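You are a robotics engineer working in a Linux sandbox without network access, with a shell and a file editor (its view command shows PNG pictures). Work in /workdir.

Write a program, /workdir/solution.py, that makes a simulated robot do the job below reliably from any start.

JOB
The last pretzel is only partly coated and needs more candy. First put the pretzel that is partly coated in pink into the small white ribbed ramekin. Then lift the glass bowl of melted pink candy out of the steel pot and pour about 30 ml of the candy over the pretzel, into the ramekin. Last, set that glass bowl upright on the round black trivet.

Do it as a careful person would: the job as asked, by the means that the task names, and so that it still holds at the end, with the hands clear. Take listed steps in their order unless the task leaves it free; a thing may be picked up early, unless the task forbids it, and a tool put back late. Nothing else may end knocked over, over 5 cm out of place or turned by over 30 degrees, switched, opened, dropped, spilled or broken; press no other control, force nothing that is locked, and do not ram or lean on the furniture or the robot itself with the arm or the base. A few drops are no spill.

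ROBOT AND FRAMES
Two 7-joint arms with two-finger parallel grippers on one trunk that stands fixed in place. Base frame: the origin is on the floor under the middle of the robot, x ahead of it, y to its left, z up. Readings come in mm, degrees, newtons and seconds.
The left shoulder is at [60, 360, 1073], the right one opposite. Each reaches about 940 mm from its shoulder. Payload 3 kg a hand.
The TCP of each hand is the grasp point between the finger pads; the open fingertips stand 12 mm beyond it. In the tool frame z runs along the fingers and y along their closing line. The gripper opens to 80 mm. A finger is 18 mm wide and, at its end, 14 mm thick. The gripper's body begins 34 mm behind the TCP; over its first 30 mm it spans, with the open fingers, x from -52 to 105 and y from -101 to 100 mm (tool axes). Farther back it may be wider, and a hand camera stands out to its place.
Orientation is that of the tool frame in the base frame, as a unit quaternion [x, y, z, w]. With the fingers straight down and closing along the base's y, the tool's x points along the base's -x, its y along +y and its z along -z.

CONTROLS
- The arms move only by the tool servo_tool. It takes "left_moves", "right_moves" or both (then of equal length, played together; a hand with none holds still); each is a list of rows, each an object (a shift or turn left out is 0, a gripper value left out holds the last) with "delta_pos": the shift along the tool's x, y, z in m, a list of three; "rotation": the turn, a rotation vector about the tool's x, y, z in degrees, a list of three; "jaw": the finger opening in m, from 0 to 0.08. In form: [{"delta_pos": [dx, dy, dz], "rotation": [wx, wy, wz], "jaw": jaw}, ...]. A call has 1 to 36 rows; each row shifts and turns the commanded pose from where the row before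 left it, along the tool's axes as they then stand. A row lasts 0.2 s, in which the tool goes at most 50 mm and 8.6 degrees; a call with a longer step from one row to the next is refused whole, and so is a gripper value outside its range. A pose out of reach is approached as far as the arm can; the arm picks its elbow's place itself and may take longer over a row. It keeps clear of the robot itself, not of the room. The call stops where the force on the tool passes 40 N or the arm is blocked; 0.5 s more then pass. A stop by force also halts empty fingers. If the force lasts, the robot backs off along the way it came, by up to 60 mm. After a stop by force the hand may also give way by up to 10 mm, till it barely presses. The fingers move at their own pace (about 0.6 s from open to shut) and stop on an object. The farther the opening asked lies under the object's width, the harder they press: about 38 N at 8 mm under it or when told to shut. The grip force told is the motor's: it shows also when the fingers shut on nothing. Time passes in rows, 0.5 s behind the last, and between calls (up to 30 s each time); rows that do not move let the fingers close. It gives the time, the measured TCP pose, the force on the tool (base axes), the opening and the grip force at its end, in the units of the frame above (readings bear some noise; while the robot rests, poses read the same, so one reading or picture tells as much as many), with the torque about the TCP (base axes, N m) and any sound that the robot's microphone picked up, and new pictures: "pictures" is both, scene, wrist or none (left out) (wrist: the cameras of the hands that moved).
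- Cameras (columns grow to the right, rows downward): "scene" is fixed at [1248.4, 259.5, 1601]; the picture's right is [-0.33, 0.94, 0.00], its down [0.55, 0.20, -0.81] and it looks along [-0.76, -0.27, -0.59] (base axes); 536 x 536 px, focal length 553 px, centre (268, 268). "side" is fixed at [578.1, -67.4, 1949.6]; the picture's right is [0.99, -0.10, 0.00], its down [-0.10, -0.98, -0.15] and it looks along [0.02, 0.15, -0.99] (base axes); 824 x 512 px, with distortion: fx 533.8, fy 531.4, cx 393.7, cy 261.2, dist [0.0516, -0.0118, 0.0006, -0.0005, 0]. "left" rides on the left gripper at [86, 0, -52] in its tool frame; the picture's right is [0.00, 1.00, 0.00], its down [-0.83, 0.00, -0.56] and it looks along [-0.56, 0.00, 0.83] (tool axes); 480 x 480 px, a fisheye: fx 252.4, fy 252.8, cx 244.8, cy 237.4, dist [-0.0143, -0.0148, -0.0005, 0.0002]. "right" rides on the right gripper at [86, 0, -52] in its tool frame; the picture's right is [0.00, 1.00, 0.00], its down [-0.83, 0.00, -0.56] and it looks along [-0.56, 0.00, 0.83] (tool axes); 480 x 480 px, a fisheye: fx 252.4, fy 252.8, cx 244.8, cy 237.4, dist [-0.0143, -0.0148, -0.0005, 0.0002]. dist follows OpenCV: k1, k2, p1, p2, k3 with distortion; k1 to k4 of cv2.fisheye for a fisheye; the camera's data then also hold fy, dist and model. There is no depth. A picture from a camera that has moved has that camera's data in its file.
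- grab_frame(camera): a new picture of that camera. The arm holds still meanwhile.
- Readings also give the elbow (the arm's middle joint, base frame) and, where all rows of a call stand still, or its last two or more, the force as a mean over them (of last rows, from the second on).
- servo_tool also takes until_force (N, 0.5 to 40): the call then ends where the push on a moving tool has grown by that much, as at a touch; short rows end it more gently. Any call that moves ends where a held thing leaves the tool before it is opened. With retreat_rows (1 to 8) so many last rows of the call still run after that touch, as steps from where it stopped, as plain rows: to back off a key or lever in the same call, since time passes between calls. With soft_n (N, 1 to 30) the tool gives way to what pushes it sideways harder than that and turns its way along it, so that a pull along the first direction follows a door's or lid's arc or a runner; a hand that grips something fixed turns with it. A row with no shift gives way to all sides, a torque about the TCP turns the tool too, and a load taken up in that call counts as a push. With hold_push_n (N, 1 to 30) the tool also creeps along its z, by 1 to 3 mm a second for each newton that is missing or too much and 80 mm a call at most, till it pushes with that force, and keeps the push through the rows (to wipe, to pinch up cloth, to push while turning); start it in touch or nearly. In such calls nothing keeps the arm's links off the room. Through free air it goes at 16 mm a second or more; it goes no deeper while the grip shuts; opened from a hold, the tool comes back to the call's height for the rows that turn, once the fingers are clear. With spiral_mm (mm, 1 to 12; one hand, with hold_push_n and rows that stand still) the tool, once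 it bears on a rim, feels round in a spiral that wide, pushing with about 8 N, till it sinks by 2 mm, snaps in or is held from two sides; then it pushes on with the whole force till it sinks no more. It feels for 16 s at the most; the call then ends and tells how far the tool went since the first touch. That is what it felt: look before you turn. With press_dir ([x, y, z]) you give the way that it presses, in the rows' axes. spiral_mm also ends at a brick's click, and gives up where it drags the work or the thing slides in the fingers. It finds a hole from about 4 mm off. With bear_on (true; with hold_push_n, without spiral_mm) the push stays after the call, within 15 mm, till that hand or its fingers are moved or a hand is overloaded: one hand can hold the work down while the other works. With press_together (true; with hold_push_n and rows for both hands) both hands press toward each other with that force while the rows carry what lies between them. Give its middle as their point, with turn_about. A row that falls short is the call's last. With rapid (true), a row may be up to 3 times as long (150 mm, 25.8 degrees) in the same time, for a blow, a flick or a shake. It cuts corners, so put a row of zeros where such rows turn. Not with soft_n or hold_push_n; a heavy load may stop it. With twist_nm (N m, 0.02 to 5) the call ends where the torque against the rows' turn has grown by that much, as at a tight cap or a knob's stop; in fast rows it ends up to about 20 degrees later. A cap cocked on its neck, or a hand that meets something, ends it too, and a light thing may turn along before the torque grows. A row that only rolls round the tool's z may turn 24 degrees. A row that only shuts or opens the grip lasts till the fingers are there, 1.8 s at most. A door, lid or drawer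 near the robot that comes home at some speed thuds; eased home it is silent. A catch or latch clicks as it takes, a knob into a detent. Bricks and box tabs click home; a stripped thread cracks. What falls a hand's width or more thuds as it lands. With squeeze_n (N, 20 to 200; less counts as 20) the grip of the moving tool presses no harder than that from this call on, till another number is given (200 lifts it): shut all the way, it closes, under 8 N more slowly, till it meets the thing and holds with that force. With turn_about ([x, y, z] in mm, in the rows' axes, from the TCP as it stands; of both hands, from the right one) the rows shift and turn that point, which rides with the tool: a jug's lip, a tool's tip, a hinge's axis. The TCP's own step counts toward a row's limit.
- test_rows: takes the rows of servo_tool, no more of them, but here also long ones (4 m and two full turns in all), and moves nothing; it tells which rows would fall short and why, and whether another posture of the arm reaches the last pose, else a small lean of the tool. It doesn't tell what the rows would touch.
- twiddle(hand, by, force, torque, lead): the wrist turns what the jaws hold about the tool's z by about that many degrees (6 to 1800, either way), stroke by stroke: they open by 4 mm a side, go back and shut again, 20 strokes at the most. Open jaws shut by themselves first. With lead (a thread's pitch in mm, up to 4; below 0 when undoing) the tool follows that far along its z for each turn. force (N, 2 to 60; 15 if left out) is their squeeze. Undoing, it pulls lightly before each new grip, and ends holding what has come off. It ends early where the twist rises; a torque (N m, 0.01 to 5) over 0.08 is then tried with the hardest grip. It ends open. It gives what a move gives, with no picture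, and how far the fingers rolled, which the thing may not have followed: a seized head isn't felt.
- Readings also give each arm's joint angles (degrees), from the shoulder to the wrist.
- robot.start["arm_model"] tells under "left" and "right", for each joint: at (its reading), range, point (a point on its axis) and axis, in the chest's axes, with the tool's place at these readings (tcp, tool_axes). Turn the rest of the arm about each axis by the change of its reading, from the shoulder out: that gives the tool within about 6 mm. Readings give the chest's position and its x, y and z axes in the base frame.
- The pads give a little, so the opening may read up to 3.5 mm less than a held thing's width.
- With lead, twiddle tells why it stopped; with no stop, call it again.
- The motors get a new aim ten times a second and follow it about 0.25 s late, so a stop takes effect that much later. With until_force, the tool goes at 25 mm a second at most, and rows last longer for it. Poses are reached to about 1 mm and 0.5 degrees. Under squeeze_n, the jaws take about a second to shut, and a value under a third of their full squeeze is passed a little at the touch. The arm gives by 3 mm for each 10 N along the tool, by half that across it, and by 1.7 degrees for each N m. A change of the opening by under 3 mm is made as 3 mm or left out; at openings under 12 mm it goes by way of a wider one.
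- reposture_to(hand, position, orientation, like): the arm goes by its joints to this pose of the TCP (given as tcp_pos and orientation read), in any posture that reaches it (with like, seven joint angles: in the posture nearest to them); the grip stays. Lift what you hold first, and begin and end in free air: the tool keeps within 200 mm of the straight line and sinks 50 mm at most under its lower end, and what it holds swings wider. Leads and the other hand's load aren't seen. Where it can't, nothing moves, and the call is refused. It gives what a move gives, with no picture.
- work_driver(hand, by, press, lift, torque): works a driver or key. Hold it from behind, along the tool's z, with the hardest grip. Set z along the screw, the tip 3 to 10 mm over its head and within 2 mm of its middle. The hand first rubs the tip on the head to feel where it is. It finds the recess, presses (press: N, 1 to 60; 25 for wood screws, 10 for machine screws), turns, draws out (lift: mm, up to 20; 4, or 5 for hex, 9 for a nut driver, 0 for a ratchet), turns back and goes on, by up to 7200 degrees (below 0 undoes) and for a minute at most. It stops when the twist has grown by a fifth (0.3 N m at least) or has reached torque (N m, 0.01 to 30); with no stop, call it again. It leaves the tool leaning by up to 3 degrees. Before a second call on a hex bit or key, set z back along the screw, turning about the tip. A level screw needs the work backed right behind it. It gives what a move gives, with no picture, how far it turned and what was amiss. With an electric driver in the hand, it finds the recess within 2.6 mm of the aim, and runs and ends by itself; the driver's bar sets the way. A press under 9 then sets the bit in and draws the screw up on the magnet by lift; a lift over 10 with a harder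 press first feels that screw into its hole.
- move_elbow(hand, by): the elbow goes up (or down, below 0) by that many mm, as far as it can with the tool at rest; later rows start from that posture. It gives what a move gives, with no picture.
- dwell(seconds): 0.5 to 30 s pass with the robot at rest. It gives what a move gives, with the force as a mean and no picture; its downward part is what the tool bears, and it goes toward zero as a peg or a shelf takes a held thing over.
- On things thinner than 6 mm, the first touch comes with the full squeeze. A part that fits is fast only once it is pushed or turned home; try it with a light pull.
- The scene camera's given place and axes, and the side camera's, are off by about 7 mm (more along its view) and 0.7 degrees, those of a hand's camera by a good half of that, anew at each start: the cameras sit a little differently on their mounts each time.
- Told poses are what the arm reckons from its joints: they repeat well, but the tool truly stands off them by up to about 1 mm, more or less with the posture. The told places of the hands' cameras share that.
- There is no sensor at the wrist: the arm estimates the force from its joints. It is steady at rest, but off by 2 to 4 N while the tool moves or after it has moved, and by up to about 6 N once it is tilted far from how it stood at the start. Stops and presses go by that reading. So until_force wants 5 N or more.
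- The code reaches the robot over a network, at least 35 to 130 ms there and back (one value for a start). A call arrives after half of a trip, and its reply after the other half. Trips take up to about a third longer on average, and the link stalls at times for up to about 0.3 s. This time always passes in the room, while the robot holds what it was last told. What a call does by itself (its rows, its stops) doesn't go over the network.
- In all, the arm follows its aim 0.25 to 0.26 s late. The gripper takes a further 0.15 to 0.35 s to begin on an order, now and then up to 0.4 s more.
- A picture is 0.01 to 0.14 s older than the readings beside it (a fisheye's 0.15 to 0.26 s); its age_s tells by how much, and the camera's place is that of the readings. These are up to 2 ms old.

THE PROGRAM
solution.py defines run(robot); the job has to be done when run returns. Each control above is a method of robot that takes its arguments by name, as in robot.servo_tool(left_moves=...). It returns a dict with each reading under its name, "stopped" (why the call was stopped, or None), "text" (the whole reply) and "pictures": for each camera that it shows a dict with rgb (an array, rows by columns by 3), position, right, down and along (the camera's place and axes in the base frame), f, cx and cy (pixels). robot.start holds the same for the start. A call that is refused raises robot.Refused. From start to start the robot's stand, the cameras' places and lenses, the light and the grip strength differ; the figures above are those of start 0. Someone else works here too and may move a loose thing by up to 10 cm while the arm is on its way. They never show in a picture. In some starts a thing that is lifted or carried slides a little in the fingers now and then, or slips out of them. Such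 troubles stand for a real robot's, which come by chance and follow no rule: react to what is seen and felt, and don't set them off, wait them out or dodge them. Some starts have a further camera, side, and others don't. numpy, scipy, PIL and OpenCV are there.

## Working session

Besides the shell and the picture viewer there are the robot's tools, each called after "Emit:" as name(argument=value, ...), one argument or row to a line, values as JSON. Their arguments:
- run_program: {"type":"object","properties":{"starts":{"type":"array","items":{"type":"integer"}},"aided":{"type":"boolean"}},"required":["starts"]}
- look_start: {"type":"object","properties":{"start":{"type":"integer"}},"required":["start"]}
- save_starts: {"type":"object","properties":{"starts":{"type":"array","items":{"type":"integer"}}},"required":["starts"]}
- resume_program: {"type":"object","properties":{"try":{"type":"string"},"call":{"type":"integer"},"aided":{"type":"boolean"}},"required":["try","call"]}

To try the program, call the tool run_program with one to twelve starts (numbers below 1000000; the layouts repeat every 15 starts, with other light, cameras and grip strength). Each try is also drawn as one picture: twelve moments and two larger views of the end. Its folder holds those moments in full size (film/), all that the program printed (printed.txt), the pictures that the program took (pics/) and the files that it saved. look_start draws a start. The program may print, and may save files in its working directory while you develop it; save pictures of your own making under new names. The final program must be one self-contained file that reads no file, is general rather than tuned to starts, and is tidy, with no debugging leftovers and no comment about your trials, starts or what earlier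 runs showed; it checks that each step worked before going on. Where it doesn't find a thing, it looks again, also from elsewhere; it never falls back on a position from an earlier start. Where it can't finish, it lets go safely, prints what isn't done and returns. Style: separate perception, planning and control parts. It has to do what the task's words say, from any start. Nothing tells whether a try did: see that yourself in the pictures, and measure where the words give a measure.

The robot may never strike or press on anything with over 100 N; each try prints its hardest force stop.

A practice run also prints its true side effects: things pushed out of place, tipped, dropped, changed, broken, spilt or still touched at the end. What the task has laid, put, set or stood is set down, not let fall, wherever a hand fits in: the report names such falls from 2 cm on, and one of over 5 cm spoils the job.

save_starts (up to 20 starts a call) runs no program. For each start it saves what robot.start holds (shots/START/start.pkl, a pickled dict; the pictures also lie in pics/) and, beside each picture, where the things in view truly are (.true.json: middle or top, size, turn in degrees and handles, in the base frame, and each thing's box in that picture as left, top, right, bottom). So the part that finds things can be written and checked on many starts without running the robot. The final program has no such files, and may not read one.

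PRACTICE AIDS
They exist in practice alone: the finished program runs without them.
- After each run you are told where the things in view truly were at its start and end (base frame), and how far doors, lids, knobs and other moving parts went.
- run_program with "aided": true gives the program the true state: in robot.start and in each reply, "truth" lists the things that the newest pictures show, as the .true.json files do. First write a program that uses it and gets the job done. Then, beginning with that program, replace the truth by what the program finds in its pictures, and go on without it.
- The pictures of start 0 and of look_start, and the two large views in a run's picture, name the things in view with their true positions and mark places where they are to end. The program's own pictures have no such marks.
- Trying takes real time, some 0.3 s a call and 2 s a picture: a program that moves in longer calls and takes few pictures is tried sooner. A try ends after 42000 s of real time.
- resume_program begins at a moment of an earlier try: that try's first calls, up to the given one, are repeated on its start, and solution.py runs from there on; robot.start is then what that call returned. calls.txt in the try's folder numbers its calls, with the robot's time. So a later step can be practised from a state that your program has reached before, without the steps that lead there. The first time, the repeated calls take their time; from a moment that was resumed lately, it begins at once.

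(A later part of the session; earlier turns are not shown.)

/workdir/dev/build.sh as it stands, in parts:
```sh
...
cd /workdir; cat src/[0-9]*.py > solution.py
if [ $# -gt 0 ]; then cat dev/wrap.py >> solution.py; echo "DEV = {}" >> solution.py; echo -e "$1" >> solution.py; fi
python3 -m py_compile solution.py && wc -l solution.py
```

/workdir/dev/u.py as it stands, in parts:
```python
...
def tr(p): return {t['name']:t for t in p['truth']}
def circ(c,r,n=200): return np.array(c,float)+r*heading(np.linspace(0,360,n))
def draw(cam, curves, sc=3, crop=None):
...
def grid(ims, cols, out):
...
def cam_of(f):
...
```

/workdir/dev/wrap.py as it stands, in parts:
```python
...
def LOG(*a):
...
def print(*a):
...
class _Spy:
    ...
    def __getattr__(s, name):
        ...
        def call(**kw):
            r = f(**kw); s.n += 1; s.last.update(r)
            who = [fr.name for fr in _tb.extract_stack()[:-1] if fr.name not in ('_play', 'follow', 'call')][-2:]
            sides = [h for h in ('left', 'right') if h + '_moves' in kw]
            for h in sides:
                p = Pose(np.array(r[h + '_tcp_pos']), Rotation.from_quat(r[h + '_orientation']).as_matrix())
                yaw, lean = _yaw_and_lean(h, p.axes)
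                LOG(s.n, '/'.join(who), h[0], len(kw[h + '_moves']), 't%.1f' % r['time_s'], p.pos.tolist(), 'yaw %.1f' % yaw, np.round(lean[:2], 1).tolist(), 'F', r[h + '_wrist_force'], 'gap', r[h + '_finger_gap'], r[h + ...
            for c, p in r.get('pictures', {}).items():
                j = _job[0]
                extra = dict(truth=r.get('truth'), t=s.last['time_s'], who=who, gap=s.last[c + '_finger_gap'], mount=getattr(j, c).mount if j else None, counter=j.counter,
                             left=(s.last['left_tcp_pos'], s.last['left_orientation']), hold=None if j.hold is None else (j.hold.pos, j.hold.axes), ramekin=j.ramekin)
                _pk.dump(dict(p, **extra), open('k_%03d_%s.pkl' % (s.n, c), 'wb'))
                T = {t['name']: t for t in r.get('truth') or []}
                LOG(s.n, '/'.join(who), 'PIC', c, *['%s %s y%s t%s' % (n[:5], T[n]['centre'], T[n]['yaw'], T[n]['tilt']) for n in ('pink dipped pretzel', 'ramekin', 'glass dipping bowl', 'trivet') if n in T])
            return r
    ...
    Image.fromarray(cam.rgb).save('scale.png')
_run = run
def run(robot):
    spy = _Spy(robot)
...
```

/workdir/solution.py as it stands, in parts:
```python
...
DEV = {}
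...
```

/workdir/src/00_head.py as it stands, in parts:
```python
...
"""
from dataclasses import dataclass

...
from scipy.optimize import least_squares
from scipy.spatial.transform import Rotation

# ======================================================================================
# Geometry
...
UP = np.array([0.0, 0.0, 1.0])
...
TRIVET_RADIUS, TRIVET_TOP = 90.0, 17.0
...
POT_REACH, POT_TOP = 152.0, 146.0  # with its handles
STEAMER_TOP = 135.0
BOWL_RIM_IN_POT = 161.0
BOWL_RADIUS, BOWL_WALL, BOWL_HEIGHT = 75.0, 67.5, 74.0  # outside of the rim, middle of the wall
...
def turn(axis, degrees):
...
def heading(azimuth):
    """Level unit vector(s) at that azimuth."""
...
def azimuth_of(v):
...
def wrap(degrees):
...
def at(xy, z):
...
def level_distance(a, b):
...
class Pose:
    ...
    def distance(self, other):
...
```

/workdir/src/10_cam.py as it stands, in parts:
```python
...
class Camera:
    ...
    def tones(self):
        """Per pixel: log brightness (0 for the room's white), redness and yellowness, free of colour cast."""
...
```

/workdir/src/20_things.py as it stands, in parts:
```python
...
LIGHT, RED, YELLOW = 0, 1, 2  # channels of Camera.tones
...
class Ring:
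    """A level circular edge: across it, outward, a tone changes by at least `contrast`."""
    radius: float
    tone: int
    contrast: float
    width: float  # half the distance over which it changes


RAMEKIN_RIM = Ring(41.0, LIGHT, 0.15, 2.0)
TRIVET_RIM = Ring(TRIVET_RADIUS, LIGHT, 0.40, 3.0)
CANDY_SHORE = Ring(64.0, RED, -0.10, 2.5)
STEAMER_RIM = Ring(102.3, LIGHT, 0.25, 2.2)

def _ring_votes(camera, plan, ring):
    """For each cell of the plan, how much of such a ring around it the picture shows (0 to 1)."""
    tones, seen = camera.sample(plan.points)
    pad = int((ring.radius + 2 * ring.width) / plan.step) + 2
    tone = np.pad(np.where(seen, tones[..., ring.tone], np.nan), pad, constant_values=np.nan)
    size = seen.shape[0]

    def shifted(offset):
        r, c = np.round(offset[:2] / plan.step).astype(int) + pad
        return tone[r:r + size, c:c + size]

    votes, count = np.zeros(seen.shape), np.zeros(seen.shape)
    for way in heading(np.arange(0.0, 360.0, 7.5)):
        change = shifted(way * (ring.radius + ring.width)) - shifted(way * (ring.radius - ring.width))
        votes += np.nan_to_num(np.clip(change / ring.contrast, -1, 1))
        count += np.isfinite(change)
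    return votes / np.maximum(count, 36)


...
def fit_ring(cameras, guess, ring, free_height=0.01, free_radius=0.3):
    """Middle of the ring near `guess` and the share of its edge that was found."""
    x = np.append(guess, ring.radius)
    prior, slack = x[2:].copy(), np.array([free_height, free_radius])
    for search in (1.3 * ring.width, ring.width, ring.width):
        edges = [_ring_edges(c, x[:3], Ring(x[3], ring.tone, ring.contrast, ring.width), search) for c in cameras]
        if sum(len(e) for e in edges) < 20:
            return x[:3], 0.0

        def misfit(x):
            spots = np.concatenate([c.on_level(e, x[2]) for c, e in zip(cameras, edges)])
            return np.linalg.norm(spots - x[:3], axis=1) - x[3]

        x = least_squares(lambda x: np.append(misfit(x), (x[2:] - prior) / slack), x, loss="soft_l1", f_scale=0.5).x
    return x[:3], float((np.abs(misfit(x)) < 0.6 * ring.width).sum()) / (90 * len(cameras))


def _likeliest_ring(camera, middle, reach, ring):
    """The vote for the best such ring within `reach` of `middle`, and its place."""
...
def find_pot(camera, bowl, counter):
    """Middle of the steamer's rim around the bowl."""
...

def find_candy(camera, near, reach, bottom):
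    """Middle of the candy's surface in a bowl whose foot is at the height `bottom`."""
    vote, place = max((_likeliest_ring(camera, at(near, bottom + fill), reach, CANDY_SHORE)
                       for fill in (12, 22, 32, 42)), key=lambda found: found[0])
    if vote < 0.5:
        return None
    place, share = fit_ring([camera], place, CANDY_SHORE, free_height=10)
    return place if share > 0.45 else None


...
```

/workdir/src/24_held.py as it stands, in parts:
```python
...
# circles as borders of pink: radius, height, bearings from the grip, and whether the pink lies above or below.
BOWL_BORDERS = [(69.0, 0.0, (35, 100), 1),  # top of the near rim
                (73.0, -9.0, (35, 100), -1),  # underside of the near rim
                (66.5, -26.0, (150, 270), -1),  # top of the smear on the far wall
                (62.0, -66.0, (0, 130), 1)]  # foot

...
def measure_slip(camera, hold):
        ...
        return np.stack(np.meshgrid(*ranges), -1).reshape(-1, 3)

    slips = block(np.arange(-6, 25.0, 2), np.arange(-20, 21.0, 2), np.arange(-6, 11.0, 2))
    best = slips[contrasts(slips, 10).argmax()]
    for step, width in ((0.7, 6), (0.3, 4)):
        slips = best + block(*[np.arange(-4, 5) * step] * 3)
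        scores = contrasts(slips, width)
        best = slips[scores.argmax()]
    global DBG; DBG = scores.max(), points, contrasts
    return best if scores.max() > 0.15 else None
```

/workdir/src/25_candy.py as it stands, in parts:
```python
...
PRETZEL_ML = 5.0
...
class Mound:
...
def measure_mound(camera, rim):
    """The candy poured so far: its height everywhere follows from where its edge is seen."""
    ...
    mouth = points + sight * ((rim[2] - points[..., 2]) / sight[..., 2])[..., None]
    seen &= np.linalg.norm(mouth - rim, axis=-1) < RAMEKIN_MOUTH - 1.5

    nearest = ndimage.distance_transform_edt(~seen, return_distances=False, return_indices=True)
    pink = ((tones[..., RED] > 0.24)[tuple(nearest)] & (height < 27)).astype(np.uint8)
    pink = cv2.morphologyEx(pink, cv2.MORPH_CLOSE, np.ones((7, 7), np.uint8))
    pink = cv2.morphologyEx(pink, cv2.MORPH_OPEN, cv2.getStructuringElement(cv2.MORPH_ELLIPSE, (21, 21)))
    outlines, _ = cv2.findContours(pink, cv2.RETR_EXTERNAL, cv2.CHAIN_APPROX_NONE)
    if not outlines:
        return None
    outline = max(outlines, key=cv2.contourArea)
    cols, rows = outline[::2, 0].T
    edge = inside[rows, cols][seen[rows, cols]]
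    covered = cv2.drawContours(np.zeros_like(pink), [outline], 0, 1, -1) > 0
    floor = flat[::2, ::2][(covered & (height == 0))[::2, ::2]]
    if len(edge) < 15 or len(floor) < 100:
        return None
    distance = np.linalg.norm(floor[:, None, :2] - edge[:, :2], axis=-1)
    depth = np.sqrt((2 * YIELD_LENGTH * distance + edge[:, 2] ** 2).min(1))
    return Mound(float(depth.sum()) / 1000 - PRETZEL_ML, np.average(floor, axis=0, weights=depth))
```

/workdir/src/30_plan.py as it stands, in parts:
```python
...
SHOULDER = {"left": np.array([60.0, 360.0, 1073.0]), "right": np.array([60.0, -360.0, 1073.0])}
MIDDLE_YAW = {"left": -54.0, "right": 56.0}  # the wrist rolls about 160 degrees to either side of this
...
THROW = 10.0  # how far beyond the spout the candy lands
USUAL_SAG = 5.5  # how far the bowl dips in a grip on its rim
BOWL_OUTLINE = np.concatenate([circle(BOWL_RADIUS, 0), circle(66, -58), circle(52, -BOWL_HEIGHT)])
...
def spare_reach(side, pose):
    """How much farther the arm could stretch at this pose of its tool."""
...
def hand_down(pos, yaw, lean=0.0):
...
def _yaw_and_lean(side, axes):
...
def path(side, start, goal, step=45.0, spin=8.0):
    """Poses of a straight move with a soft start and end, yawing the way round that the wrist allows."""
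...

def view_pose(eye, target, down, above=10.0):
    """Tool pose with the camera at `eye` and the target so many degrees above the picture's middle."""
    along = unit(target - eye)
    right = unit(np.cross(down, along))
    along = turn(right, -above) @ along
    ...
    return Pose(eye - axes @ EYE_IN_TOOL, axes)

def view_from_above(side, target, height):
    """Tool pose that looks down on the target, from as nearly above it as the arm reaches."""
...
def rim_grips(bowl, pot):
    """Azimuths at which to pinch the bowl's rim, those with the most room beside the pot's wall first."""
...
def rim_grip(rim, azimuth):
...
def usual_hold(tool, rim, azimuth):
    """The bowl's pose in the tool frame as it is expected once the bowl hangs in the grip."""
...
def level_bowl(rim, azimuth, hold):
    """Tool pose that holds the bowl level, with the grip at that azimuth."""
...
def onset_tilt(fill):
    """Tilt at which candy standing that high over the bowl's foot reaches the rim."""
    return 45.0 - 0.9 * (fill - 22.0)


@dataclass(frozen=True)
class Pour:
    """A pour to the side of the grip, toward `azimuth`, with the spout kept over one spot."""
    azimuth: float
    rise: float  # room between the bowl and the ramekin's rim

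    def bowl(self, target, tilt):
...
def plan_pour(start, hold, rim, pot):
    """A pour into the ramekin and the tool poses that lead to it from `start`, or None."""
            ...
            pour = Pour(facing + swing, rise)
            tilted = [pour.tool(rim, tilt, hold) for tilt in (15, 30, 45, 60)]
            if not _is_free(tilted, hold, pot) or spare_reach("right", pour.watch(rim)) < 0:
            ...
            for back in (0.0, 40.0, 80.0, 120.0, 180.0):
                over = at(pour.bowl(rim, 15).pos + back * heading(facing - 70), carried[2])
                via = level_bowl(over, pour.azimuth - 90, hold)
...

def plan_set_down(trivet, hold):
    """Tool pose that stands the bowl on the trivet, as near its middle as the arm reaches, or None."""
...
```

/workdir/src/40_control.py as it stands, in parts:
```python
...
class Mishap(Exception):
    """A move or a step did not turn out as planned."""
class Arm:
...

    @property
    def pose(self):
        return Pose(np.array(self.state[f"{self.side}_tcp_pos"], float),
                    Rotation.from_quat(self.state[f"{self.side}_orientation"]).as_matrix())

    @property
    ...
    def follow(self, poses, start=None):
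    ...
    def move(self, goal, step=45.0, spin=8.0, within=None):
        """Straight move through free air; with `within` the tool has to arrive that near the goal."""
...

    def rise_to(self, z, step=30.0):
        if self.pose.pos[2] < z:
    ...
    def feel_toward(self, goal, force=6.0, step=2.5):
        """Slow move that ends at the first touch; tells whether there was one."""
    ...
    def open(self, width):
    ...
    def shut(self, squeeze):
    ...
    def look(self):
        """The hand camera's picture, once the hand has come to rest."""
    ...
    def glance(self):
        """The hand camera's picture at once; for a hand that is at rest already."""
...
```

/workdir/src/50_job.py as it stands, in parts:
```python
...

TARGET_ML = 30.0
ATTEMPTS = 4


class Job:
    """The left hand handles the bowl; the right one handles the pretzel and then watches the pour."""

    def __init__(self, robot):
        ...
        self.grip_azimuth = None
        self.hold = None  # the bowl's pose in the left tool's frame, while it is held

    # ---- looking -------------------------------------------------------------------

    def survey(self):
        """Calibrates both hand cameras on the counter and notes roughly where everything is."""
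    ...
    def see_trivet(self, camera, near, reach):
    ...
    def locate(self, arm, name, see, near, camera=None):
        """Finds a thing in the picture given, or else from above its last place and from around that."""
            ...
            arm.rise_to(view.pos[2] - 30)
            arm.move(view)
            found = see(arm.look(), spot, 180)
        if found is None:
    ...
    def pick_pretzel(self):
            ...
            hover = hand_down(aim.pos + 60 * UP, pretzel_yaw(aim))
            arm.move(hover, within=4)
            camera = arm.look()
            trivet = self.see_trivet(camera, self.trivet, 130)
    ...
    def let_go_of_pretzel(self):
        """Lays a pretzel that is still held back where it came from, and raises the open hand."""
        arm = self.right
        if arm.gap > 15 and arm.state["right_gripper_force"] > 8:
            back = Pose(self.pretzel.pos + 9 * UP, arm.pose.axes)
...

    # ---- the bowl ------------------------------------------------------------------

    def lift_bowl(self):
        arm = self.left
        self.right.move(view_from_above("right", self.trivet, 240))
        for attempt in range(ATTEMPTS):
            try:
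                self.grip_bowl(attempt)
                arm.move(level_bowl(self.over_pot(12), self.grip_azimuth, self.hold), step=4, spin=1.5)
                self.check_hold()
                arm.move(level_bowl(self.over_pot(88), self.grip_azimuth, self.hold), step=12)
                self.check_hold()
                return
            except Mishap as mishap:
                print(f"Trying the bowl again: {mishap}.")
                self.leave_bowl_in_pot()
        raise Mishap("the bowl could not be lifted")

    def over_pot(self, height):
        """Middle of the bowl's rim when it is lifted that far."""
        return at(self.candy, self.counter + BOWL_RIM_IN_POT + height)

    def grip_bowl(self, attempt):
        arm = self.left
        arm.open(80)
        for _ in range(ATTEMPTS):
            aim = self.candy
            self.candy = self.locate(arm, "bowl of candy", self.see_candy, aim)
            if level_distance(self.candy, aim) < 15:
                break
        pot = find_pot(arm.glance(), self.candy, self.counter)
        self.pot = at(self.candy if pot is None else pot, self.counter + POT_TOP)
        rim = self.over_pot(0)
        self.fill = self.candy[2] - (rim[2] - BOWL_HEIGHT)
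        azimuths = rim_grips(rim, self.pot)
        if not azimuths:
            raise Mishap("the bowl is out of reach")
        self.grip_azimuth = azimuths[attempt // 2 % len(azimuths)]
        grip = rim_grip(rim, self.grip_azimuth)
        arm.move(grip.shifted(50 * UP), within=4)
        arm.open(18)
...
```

View /workdir/v/a.png

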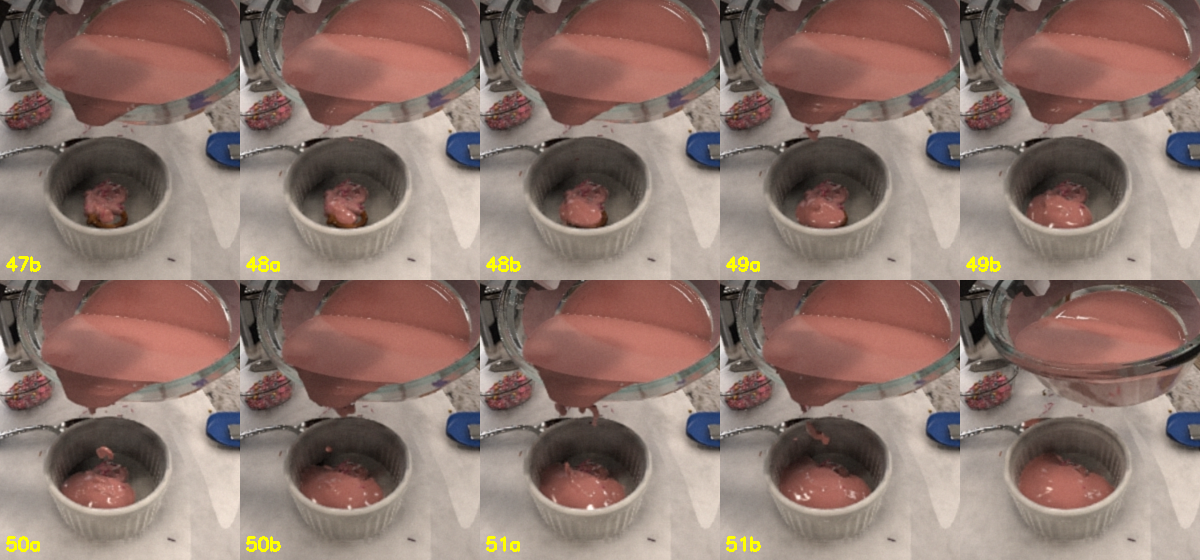

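```bash
cd /workdir && cat > /tmp/a.py <<'E'
exec(open('/workdir/dev/u.py').read())
# tones across the candy's shore and the smear's top, in the pictures before the grip
import itertools
rows=[]
for f in sorted(glob.glob('runs/013_start*/k_0*_left.pkl')):
    cam,p=cam_of(f)
    if p['mount'] is None or p['hold'] is not None: continue
    T=tr(p); b=np.array(T['glass dipping bowl']['centre'],float)
    out=[]
    for w in ((0,1,0),(0,1,1),(0,1,2)):
        cam=cam_of(f)[0]; t=cam.tones.copy(); t[...,RED]=t@np.array(w,np.float32)/(1+0.5*w[2]); cam._tones=t
        c=find_candy(cam,b,120,b[2]-38)
        out.append(None if c is None else np.round(c-[b[0],b[1],b[2]-38],1).tolist())
    print(f[5:],p['who'][0],out)
E
python3 /tmp/a.py
```

```text
013_start20/k_039_left.pkl locate [[0.6, 0.3, 26.2], [0.6, 0.2, 26.6], [0.5, 0.2, 26.9]]
013_start20/k_040_left.pkl grip_bowl [[0.6, 0.4, 26.2], [0.6, 0.4, 26.5], [0.6, 0.4, 26.7]]
013_start20/k_043_left.pkl grip_bowl [None, None, [0.8, -0.5, 25.8]]
013_start20/k_080_left.pkl set_bowl_on_trivet [[-2.7, -7.8, 43.4], [-1.6, -2.7, 25.2], [-1.6, -2.7, 25.5]]
013_start21/k_039_left.pkl locate [[0.1, 0.3, 25.9], [0.2, 0.2, 26.1], [0.2, 0.2, 26.3]]
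013_start21/k_040_left.pkl grip_bowl [[0.1, 0.3, 26.0], [0.1, 0.2, 26.2], [0.1, 0.2, 26.3]]
013_start21/k_043_left.pkl grip_bowl [None, None, None]
013_start21/k_051_left.pkl locate [[0.1, 0.2, 25.1], [0.2, 0.1, 25.4], [0.2, 0.1, 25.5]]
013_start21/k_052_left.pkl grip_bowl [[0.1, 0.1, 25.0], [0.2, 0.1, 25.3], [0.2, 0.1, 25.5]]
013_start21/k_055_left.pkl grip_bowl [None, None, [0.6, -1.0, 25.2]]
013_start22/k_039_left.pkl locate [[-0.0, 0.4, 25.3], [0.0, 0.3, 25.7], [0.0, 0.3, 26.0]]
013_start22/k_040_left.pkl grip_bowl [[0.1, 0.4, 25.2], [0.1, 0.4, 25.8], [0.1, 0.3, 26.0]]
013_start22/k_043_left.pkl grip_bowl [None, None, None]
013_start22/k_081_left.pkl set_bowl_on_trivet [[-4.9, -9.1, 40.3], [-2.1, -4.1, 24.3], [-2.1, -4.2, 24.6]]
```

```bash
cd /workdir && cat > /tmp/a.py <<'E'
exec(open('/workdir/dev/u.py').read())
ims=[]
for f in sorted(glob.glob('runs/013_start*/k_0[345]*_left.pkl')):
    cam,p=cam_of(f)
    if p['mount'] is None or p['hold'] is not None: continue
    T=tr(p); b=np.array(T['glass dipping bowl']['centre'],float); s=np.array(T['steamer insert']['centre'],float)
    v,pl=_likeliest_ring(cam,at(s,p['counter']+STEAMER_TOP),110,STEAMER_RIM)
    q,sh=fit_ring([cam],pl,STEAMER_RIM,free_height=1.0)
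    cam=cam_of(f)[0]; t=cam.tones.copy(); t[...,RED]=t@np.array((0,1,2),np.float32)/2; cam._tones=t
    v2,pl2=_likeliest_ring(cam,at(b,b[2]-12),110,CANDY_SHORE)
    q2,sh2=fit_ring([cam],pl2,CANDY_SHORE,free_height=1.0)
    print(f[5:],p['who'][0],'pot %.2f %.2f'%(v,sh),q-s,'candy %.2f %.2f'%(v2,sh2),q2-b)
    if p['who'][1]=='look' and p['who'][0]=='grip_bowl': ims.append(draw(cam,[(circ(q,102.3,60),(0,255,0)),(circ(q2,64,60),(0,255,255))],1))
grid(ims[:3],3,'v/a.png')
E
python3 /tmp/a.py
```

```text
013_start20/k_039_left.pkl locate pot 0.66 0.86 [-0.33  0.01 24.66] candy 0.93 1.00 [  0.52   0.21 -11.61]
013_start20/k_040_left.pkl grip_bowl pot 0.67 0.84 [-0.37  0.18 24.69] candy 0.94 1.00 [  0.57   0.38 -11.64]
013_start20/k_043_left.pkl grip_bowl pot 0.57 0.50 [ 2.45  1.37 23.55] candy 0.63 0.72 [  0.88  -0.51 -12.08]
013_start21/k_039_left.pkl locate pot 0.84 0.96 [-0.57  0.24 25.95] candy 0.90 0.97 [  0.17   0.21 -11.83]
013_start21/k_040_left.pkl grip_bowl pot 0.84 0.91 [-0.58  0.21 25.88] candy 0.90 0.98 [  0.15   0.21 -11.83]
013_start21/k_043_left.pkl grip_bowl pot 0.49 0.43 [ 1.76  1.93 25.35] candy 0.61 0.77 [  1.17  -0.32 -11.64]
013_start21/k_051_left.pkl locate pot 0.81 0.91 [-0.66  0.12 25.79] candy 0.91 0.98 [  0.14   0.1  -12.22]
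013_start21/k_052_left.pkl grip_bowl pot 0.80 0.91 [-0.61  0.17 25.87] candy 0.91 0.98 [  0.15   0.1  -12.17]
013_start21/k_055_left.pkl grip_bowl pot 0.46 0.44 [ 1.64  1.44 25.56] candy 0.61 0.79 [  0.91  -0.93 -12.4 ]
013_start22/k_039_left.pkl locate pot 0.80 0.88 [-0.74  0.45 25.2 ] candy 0.90 0.96 [  0.02   0.33 -11.99]
013_start22/k_040_left.pkl grip_bowl pot 0.80 0.84 [-0.86  0.41 24.97] candy 0.90 0.96 [  0.12   0.32 -11.96]
013_start22/k_043_left.pkl grip_bowl pot 0.48 0.39 [ 0.87  2.07 25.77] candy 0.60 0.69 [  0.61   0.25 -12.26]
```

```bash
cd /workdir && python3 - <<'E'
import re
def sub(f,a,b,n=1):
    s=open(f).read(); assert s.count(a)>=1,(f,a); s=s.replace(a,b) if n==0 else s.replace(a,b,n); open(f,'w').write(s)
f='src/20_things.py'
sub(f,'''    """A level circular edge: across it, outward, a tone changes by at least `contrast`."""
    radius: float
    tone: int
''','''    """A level circular edge: across it, outward, a mix of the tones changes by at least `contrast`."""
    radius: float
    mix: tuple
''')
sub(f,'''RAMEKIN_RIM = Ring(41.0, LIGHT, 0.15, 2.0)
TRIVET_RIM = Ring(TRIVET_RADIUS, LIGHT, 0.40, 3.0)
CANDY_SHORE = Ring(64.0, RED, -0.10, 2.5)
STEAMER_RIM = Ring(102.3, LIGHT, 0.25, 2.2)''','''RAMEKIN_RIM = Ring(41.0, (1, 0, 0), 0.15, 2.0)
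TRIVET_RIM = Ring(TRIVET_RADIUS, (1, 0, 0), 0.40, 3.0)
CANDY_SHORE = Ring(64.0, (0, 0.5, 1), -0.10, 2.5)
STEAMER_RIM = Ring(102.3, (1, 0, 0), 0.25, 2.2)''')
sub(f,'tones[..., ring.tone]','tones @ ring.mix',0)
sub(f,'Ring(x[3], ring.tone, ring.contrast, ring.width)','replace(ring, radius=x[3])')
sub(f,'''def find_candy(camera, near, reach, bottom):
    """Middle of the candy's surface in a bowl whose foot is at the height `bottom`."""
    vote, place = max((_likeliest_ring(camera, at(near, bottom + fill), reach, CANDY_SHORE)
                       for fill in (12, 22, 32, 42)), key=lambda found: found[0])
    if vote < 0.5:
        return None
    place, share = fit_ring([camera], place, CANDY_SHORE, free_height=10)
''','''def find_candy(camera, near, reach, bottom, fills=(12, 22, 32, 42)):
    """Middle of the candy's surface, near one of these heights over a bowl's foot that is at `bottom`."""
    vote, place = max((_likeliest_ring(camera, at(near, bottom + fill), reach, CANDY_SHORE) for fill in fills),
                      key=lambda found: found[0])
    if vote < 0.45:
        return None
    place, share = fit_ring([camera], place, CANDY_SHORE, free_height=10 if len(fills) > 1 else 1)
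''')
sub('src/00_head.py','from dataclasses import dataclass','from dataclasses import dataclass, replace')
sub('src/00_head.py','from scipy.spatial.transform import Rotation\n','from scipy.spatial.transform import Rotation\nfrom scipy.stats import theilslopes\n')
f='src/24_held.py'
sub(f,'''[(69.0, 0.0, (35, 100), 1),  # top of the near rim
                (73.0, -9.0, (35, 100), -1),  # underside of the near rim
                (66.5, -26.0, (150, 270), -1),  # top of the smear on the far wall
                (62.0, -66.0, (0, 130), 1)]  # foot''','''[(64.3, -2.5, (35, 100), 1),  # top of the near rim
                (66.0, -9.4, (35, 100), -1),  # underside of the near rim
                (62.0, -71.0, (0, 130), 1)]  # foot''')
sub(f,"    global DBG; DBG = scores.max(), points, contrasts\n","")
open('src/25_candy.py','a').write('''def trend(readings):
    """Present value and growth per second of (time, value) readings; a stray one among them is outvoted."""
    times, values = np.array(readings[-6:]).T
    if len(times) < 4:
        return float(np.median(values)), 0.0
    rate = max(theilslopes(values, times)[0], 0.0)
    return float(np.median(values + rate * (times[-1] - times))), rate


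''')
f='src/30_plan.py'
sub(f,'''def view_pose(''','''def parked(side, yaw):
    """Hand down in front of its shoulder, clear of everything, where the wrist has room to turn."""
    return hand_down(SHOULDER[side] + [420, 0, 110], np.clip(yaw, MIDDLE_YAW[side] - 135, MIDDLE_YAW[side] + 135))


def route(side, start, goal):
    """Way points for an empty hand; it makes a long turn at its parking place."""
    yaws = [_yaw_and_lean(side, pose.axes)[0] for pose in (start, goal)]
    return [parked(side, yaw) for yaw in yaws if np.ptp(yaws) > 120] + [goal]


def view_pose(''')
sub(f,'''def plan_set_down(''','''def trivet_watch(trivet):
    """Tool pose from which the right hand sees the trivet while the left one brings the bowl."""
    eye = trivet + 200 * heading(azimuth_of(SHOULDER["left"] - trivet) + 135) + 260 * UP
    return view_pose(eye, trivet, -UP, above=15)


def plan_set_down(''')
f='src/40_control.py'
sub(f,'''    def rise_to(''','''    def travel(self, goal, within=None):
        *way, last = route(self.side, self.pose, goal)
        for pose in way:
            self.move(pose)
        self.move(last, within=within)

    def rise_to(''')
sub(f,'''    @property
    def load(self):
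        """Downward force on the tool."""
        return -self.state[f"{self.side}_wrist_force"][2]
''','''    @property
    def is_gripping(self):
        return self.state[f"{self.side}_gripper_force"] > 8
''')

f='src/50_job.py'
s=open(f).read()
s=s.replace('''            arm.move(view)
''','''            arm.travel(view)
''').replace('''            arm.move(hover, within=4)
''','''            arm.travel(hover, within=4)
''').replace('arm.state["right_gripper_force"] > 8','arm.is_gripping')
s=s[:s.index('    # ---- the bowl ---')]+'''    # ---- the bowl ------------------------------------------------------------------

    def lift_bowl(self):
        self.right.open(0)
        self.right.travel(parked("right", -90))
        for attempt in range(ATTEMPTS):
            try:
                self.grip_bowl(attempt)
                self.left.move(self.bowl_over_pot(12), step=4, spin=1.5)
                self.check_hold()
                self.left.move(self.bowl_over_pot(CARRY_HEIGHT), step=12)
                self.check_hold()
                return
            except Mishap as mishap:
                print(f"Trying the bowl again: {mishap}.")
                self.leave_bowl_in_pot()
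        raise Mishap("the bowl could not be lifted")

    def bowl_over_pot(self, height):
        """Tool pose that holds the bowl that far above its seat in the pot."""
        return level_bowl(at(self.candy, self.counter + BOWL_RIM_IN_POT + height), self.grip_azimuth, self.hold)

    def grip_bowl(self, attempt):
        arm = self.left
        arm.open(80)
        for _ in range(ATTEMPTS):
            aim = self.candy
            self.candy = self.locate(arm, "bowl of candy", self.see_candy, aim)
            if level_distance(self.candy, aim) < 15:
                break
        pot = find_pot(arm.glance(), self.candy, self.counter)
        self.pot = at(self.candy if pot is None else pot, self.counter + POT_TOP)
        rim = at(self.candy, self.counter + BOWL_RIM_IN_POT)
        self.fill = self.candy[2] - (rim[2] - BOWL_HEIGHT)
        azimuths = rim_grips(rim, self.pot)
        if not azimuths:
            raise Mishap("the bowl is out of reach")
        self.grip_azimuth = azimuths[attempt // 2 % len(azimuths)]
        grip = rim_grip(rim, self.grip_azimuth)
        over_lip = grip.shifted(2 * heading(self.grip_azimuth))
        arm.move(over_lip.shifted(50 * UP), within=4)
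        arm.open(21)
        seen = find_candy(arm.look(), rim, 110, rim[2] - BOWL_HEIGHT, [self.fill])
        if seen is not None and level_distance(seen, rim) > 5:
            self.candy = seen
            raise Mishap("the bowl has moved")
        arm.move(over_lip.shifted(20 * UP), step=15, within=3)
        arm.feel_toward(over_lip.shifted(-GRIP_DEPTH * UP))
        if arm.pose.pos[2] > rim[2] - 14:
            raise Mishap("the fingers did not get down over the rim")
        arm.move(Pose(at(grip.pos, arm.pose.pos[2] + 0.5), grip.axes))
        arm.shut(200)
        if not 1.5 < arm.gap < 8:
            raise Mishap("the fingers are not on the bowl's wall")
        self.hold = usual_hold(arm.pose, rim, self.grip_azimuth)

    def check_hold(self):
        self.left.look()
        if self.left.gap < 1.5:
            self.hold = None
            raise Mishap("the bowl slipped out")

    def leave_bowl_in_pot(self):
        arm = self.left
        if self.hold is not None:
            arm.feel_toward(self.bowl_over_pot(-12), force=10, step=4)
            self.hold = None
        arm.open(21)
        arm.rise_to(self.counter + BOWL_RIM_IN_POT + 50, step=15)

    def carry_bowl_back(self):
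        above = self.bowl_over_pot(CARRY_HEIGHT)
        self.left.rise_to(above.pos[2], step=15)
        self.left.move(above, step=22, spin=5)

    # ---- the pour ------------------------------------------------------------------

    def pour_candy(self):
        for _ in range(ATTEMPTS):
            pour, way = self.take_up_watch()
            try:
                for pose in way:
                    self.left.move(pose, step=22, spin=5, within=5)
                self.check_hold()
                self.gauge(self.right.glance())
                self.pour_in_turns(pour)
                return
            except Mishap as mishap:
                if self.hold is None:
                    raise
                print(f"Lining up the pour again: {mishap}.")
                self.carry_bowl_back()
        raise Mishap(f"only {self.poured:.0f} ml could be poured")

    def take_up_watch(self):
        """Plans the pour and brings the right camera to where it looks into the ramekin."""
        for _ in range(ATTEMPTS):
            aim = self.ramekin
            plan = plan_pour(self.left.pose, self.hold, aim, self.pot)
            if plan is None:
                raise Mishap("there is no pose from which to pour into the ramekin")
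            watch = plan[0].watch(aim)
            self.right.travel(watch.shifted(50 * UP))
            self.right.move(watch, within=6)
            self.ramekin = self.locate(self.right, "ramekin", self.see_ramekin, aim, self.right.look())
            if level_distance(self.ramekin, aim) < 8 and self.right.pose.distance(watch) < 8:
                return plan
        raise Mishap("the ramekin does not stay in one place")

    def gauge(self, camera):
        """The candy in the ramekin, which has to be where it was."""
        rim, share = fit_ring([camera], self.ramekin, RAMEKIN_RIM, free_height=3, free_radius=0.01)
        if share < 0.4 or np.linalg.norm(rim - self.ramekin) > 6:
            raise Mishap("the ramekin has moved")
        return measure_mound(camera, rim)

    def tilt_bowl(self, pour, tilt, pace):
        """Tilts the bowl about its spout, by `pace` degrees a row."""
        tilts = np.linspace(self.tilt, tilt, int(np.ceil(abs(tilt - self.tilt) / pace)) + 1)
        start, *poses = [pour.tool(self.ramekin + self.aim, t, self.hold) for t in tilts]
        self.tilt = tilt
        self.left.follow(poses, start if self.left.pose.distance(start) < 3 else None)

    def pour_in_turns(self, pour):
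        """Pours, tips the bowl back to let the candy settle, and tops up while there is too little."""
        self.tilt = READY_TILT
        flowing = onset_tilt(self.fill) - 5 + max(self.poured - 10, 0) / 10
        try:
            for _ in range(ATTEMPTS):
                self.tilt_bowl(pour, flowing, 1.5)
                self.check_hold()
                self.let_candy_run(pour)
                flowing = self.tilt - 1.5
                self.tilt_bowl(pour, self.tilt - 12, 3)
                self.check_hold()
                self.poured = float(np.median([self.gauge(self.right.look()).ml for _ in range(3)]))
                if self.poured > TARGET_ML - 3:
                    return
            raise Mishap("too little candy runs out")
        finally:
            if self.hold is not None:
                self.tilt_bowl(pour, READY_TILT - 5, 2.5)

    def let_candy_run(self, pour):
        """Tilts on slowly, keeping the stream on the middle of the ramekin, until enough is on its way."""
        readings = []
        while self.tilt < STEEPEST_TILT:
            mound = self.gauge(self.right.glance())
            readings.append((self.left.state["time_s"], mound.ml))
            ml, rate = trend(readings)
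            if ml + AFTERFLOW_S * rate > TARGET_ML:
                return
            before = pour.tool(self.ramekin + self.aim, self.tilt, self.hold)
            if ml > 3:
                self.aim = np.clip(self.aim - np.clip(0.15 * mound.middle, -1, 1), -15, 15)
            self.tilt += tilt_step(ml, rate)
            self.left.follow([pour.tool(self.ramekin + self.aim, self.tilt, self.hold)], before)
        raise Mishap("no more candy runs out")

    # ---- the trivet ----------------------------------------------------------------

    def set_bowl_on_trivet(self):
        left, right = self.left, self.right
        right.rise_to(self.counter + 160)
        for _ in range(ATTEMPTS):
            right.travel(trivet_watch(self.trivet))
            self.trivet = self.locate(right, "trivet", self.see_trivet, self.trivet, right.look())
            right.travel(trivet_watch(self.trivet))
            if self.stand_bowl_on_trivet():
                break
            left.rise_to(self.trivet[2] + 115, step=12)
        else:
            raise Mishap("the bowl does not come to stand on the trivet")
        left.open(21)
        self.hold = None
        left.rise_to(left.pose.pos[2] + 60, step=12)
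        right.travel(parked("right", -90))
        left.move(view_from_above("left", self.trivet, 240))
        seen = find_candy(left.look(), self.trivet, 120, self.trivet[2])
        if seen is None or level_distance(seen, self.trivet) > 45:
            raise Mishap("the bowl is not seen on the trivet")

    def stand_bowl_on_trivet(self):
        """Lowers the bowl till it bears on the trivet; tells whether it does."""
        arm = self.left
        for height, step in ((62, 22), (16, 10)):
            stand = plan_set_down(self.trivet, self.hold)
            if stand is None:
                raise Mishap("the trivet is out of reach")
            arm.rise_to(stand.pos[2] + height, step=15)
            arm.move(stand.shifted(height * UP), step, spin=4)
            self.check_hold()
            if self.trivet_has_moved():
                return False
        touched = arm.feel_toward(stand.shifted(-14 * UP), force=10, step=1.5)
        return touched and not self.trivet_has_moved()

    def trivet_has_moved(self):
        seen = self.see_trivet(self.right.glance(), self.trivet, 120)
        return seen is not None and level_distance(seen, self.trivet) > 12

    # ---- the end -------------------------------------------------------------------

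    def let_go(self):
        """Puts what the hands still hold back where it came from."""
        if self.hold is not None:
            self.carry_bowl_back()
            self.leave_bowl_in_pot()
        elif self.left.is_gripping:
            self.left.open(21)
        if self.right.gap > 15 and self.right.is_gripping:
            self.let_go_of_pretzel()

    def clear_hands(self):
        for arm in (self.left, self.right):
            park = parked(arm.side, _yaw_and_lean(arm.side, arm.pose.axes)[0])
            arm.rise_to(park.pos[2] - 30)
            arm.move(park)


def run(robot):
    job = Job(robot)
    steps = [("finding the things", job.survey),
             ("putting the pretzel into the ramekin", job.put_pretzel_into_ramekin),
             ("lifting the bowl out of the pot", job.lift_bowl),
             ("pouring the candy", job.pour_candy),
             ("setting the bowl on the trivet", job.set_bowl_on_trivet)]
    try:
        while steps:
            steps[0][1]()
            steps.pop(0)
        print(f"Done, with about {job.poured:.0f} ml of candy poured.")
    except (Mishap, robot.Refused) as mishap:
        print(f"Stopped, because {mishap}. Not done: {'; '.join(name for name, _ in steps)}.")
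    try:
        job.let_go()
        job.clear_hands()
    except (Mishap, robot.Refused) as mishap:
        print(f"The hands could not be cleared, because {mishap}.")
'''
s=s.replace('''TARGET_ML = 30.0
ATTEMPTS = 4
''','''TARGET_ML = 30.0
AFTERFLOW_S = 1.5  # how long the candy runs on once it is seen to be enough
GRIP_DEPTH = 25.0  # of the TCP under the bowl's rim
CARRY_HEIGHT = 88.0  # of the bowl over its seat in the pot
ATTEMPTS = 4
''').replace('''while it is held
''','''while it is held
        self.tilt = 0.0
        self.aim = np.zeros(3)  # where the spout aims, from the middle of the ramekin
        self.poured = 0.0
''',1)
open(f,'w').write(s)
f='src/30_plan.py'
sub(f,'''USUAL_SAG =''','''READY_TILT, STEEPEST_TILT = 15.0, 75.0
USUAL_SAG =''')
sub(f,'''    return 45.0 - 0.9 * (fill - 22.0)
''','''    return 45.0 - 0.9 * (fill - 22.0)


def tilt_step(ml, rate):
    """How much farther to tilt, given the amount poured and the flow in ml a second."""
    if ml < 1.5:
        return 0.35
    return float(np.clip(0.12 + 0.25 * (1.2 - rate), -0.6, 0.35))
''')
sub(f,'for tilt in (15, 30, 45, 60)]','for tilt in (READY_TILT, 30, 45, 60)]')
sub(f,'pour.bowl(rim, 15)','pour.bowl(rim, READY_TILT)')
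f='src/25_candy.py'
sub(f,'''    if not outlines:
        return None
''','''    if not outlines:
        return Mound(0.0, np.zeros(3))
''')
sub(f,'''len(floor) < 100:
        return None
''','''len(floor) < 100:
        return Mound(0.0, np.zeros(3))
''')
sub(f,'Mound(float(depth.sum()) / 1000 - PRETZEL_ML,','Mound(max(depth.sum() / 1000 - PRETZEL_ML, 0.0),')
# dev wrapper
s=open('dev/wrap.py').read()
s=s.replace("_run = run\n",'''_trend = trend
def trend(readings):
    r = _trend(readings); j = _job[0]
    LOG('POUR t %.1f tilt %.2f raw %.1f ml %.1f rate %.2f aim %s' % (readings[-1][0], j.tilt, readings[-1][1], r[0], r[1], np.round(j.aim[:2], 1).tolist()))
    return r
def DRY():
    def dry(self, pour):
        self.tilt = READY_TILT
        self.tilt_bowl(pour, 30, 1.5); self.check_hold(); self.gauge(self.right.glance())
        for _ in range(DEV.get('wait', 0)):
            self.tilt_bowl(pour, self.tilt + 0.2, 1)
        self.check_hold(); self.tilt_bowl(pour, 10, 2.5)
    Job.pour_in_turns = dry
_run = run
''').replace("ramekin=j.ramekin)","ramekin=j.ramekin, tilt=j.tilt, trivet=j.trivet)")
open('dev/wrap.py','w').write(s)
E
dev/build.sh "DRY(); DEV['wait']=10" && cat > /tmp/a.py <<'E'
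exec(open('/workdir/dev/u.py').read())
for dx in (0,-50,-100):
  for mv in ((0,0),(70,0),(-100,0),(0,100),(0,-100)):
    rim=np.array([750+dx+mv[0],-60+mv[1],960.]); b=np.array([690+dx,277,1076.]); pot=np.array([699+dx,280,1061.])
    tool=rim_grip(b,70).shifted(-25*UP); hold=usual_hold(tool,b,70)
    pl=plan_pour(level_bowl(b+88*UP,70,hold),hold,rim,pot)
    tv=np.array([660+dx+mv[0],-210+mv[1],932.]); tw=trivet_watch(tv); st=plan_set_down(tv,hold)
    s='%4d %10s '%(dx,mv)
    if pl:
        w=pl[0].watch(rim); y,l=_yaw_and_lean('right',w.axes)
        s+='az %.0f rise %.0f watch %s yaw %.0f lean %.0f minspare %.0f'%(pl[0].azimuth,pl[0].rise,w.pos.round(),y,l[1],min(spare_reach('right',p) for p in path('right',parked('right',-90),w.shifted(50*UP))))
    y,l=_yaw_and_lean('right',tw.axes)
    print(s,'| tw',tw.pos.round(),'yaw %.0f lean %.0f spare %.0f'%(y,l[1],spare_reach('right',tw)), None if st is None else round(level_distance((st@hold).pos,tv)))
E
python3 /tmp/a.py
```

```text
1329 solution.py
   0     (0, 0) az 247 rise 18 watch [ 758. -162. 1001.] yaw -85 lean 56 minspare 68 | tw [ 665. -413. 1092.] yaw -89 lean 57 spare 115 0
   0    (70, 0)  | tw [ 746. -413. 1092.] yaw -85 lean 57 spare 32 15
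   0  (-100, 0) az 233 rise 18 watch [ 633. -161. 1001.] yaw -99 lean 56 minspare 232 | tw [ 547. -413. 1092.] yaw -94 lean 57 spare 235 0
   0   (0, 100) az 213 rise 95 watch [ 700.  -50. 1001.] yaw -119 lean 56 minspare 188 | tw [ 685. -312. 1092.] yaw -83 lean 57 spare 111 0
   0  (0, -100)  | tw [ 649. -513. 1092.] yaw -93 lean 57 spare 99 35
 -50     (0, 0) az 245 rise 18 watch [ 705. -162. 1001.] yaw -87 lean 56 minspare 127 | tw [ 606. -413. 1092.] yaw -91 lean 57 spare 175 0
 -50    (70, 0) az 247 rise 18 watch [ 780. -162. 1001.] yaw -85 lean 56 minspare 45 | tw [ 689. -413. 1092.] yaw -88 lean 57 spare 91 0
 -50  (-100, 0) az 230 rise 18 watch [ 579. -160. 1001.] yaw -102 lean 56 minspare 240 | tw [ 486. -412. 1092.] yaw -97 lean 57 spare 294 0
 -50   (0, 100) az 221 rise 95 watch [ 664.  -56. 1001.] yaw -111 lean 56 minspare 210 | tw [ 626. -313. 1092.] yaw -86 lean 57 spare 174 0
 -50  (0, -100) az 229 rise 18 watch [ 677. -260. 1001.] yaw -103 lean 56 minspare 199 | tw [ 590. -513. 1092.] yaw -96 lean 57 spare 154 0
-100     (0, 0) az 243 rise 18 watch [ 651. -163. 1001.] yaw -89 lean 56 minspare 187 | tw [ 547. -413. 1092.] yaw -94 lean 57 spare 235 0
-100    (70, 0) az 246 rise 18 watch [ 726. -162. 1001.] yaw -86 lean 56 minspare 104 | tw [ 630. -413. 1092.] yaw -90 lean 57 spare 151 0
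-100  (-100, 0) az 227 rise 18 watch [ 524. -159. 1001.] yaw -105 lean 56 minspare 242 | tw [ 425. -410. 1092.] yaw -100 lean 57 spare 352 0
-100   (0, 100) az 220 rise 95 watch [ 611.  -55. 1001.] yaw -112 lean 56 minspare 238 | tw [ 566. -313. 1092.] yaw -88 lean 57 spare 238 0
-100  (0, -100) az 227 rise 18 watch [ 623. -259. 1001.] yaw -105 lean 56 minspare 235 | tw [ 531. -511. 1092.] yaw -98 lean 57 spare 208 0
```

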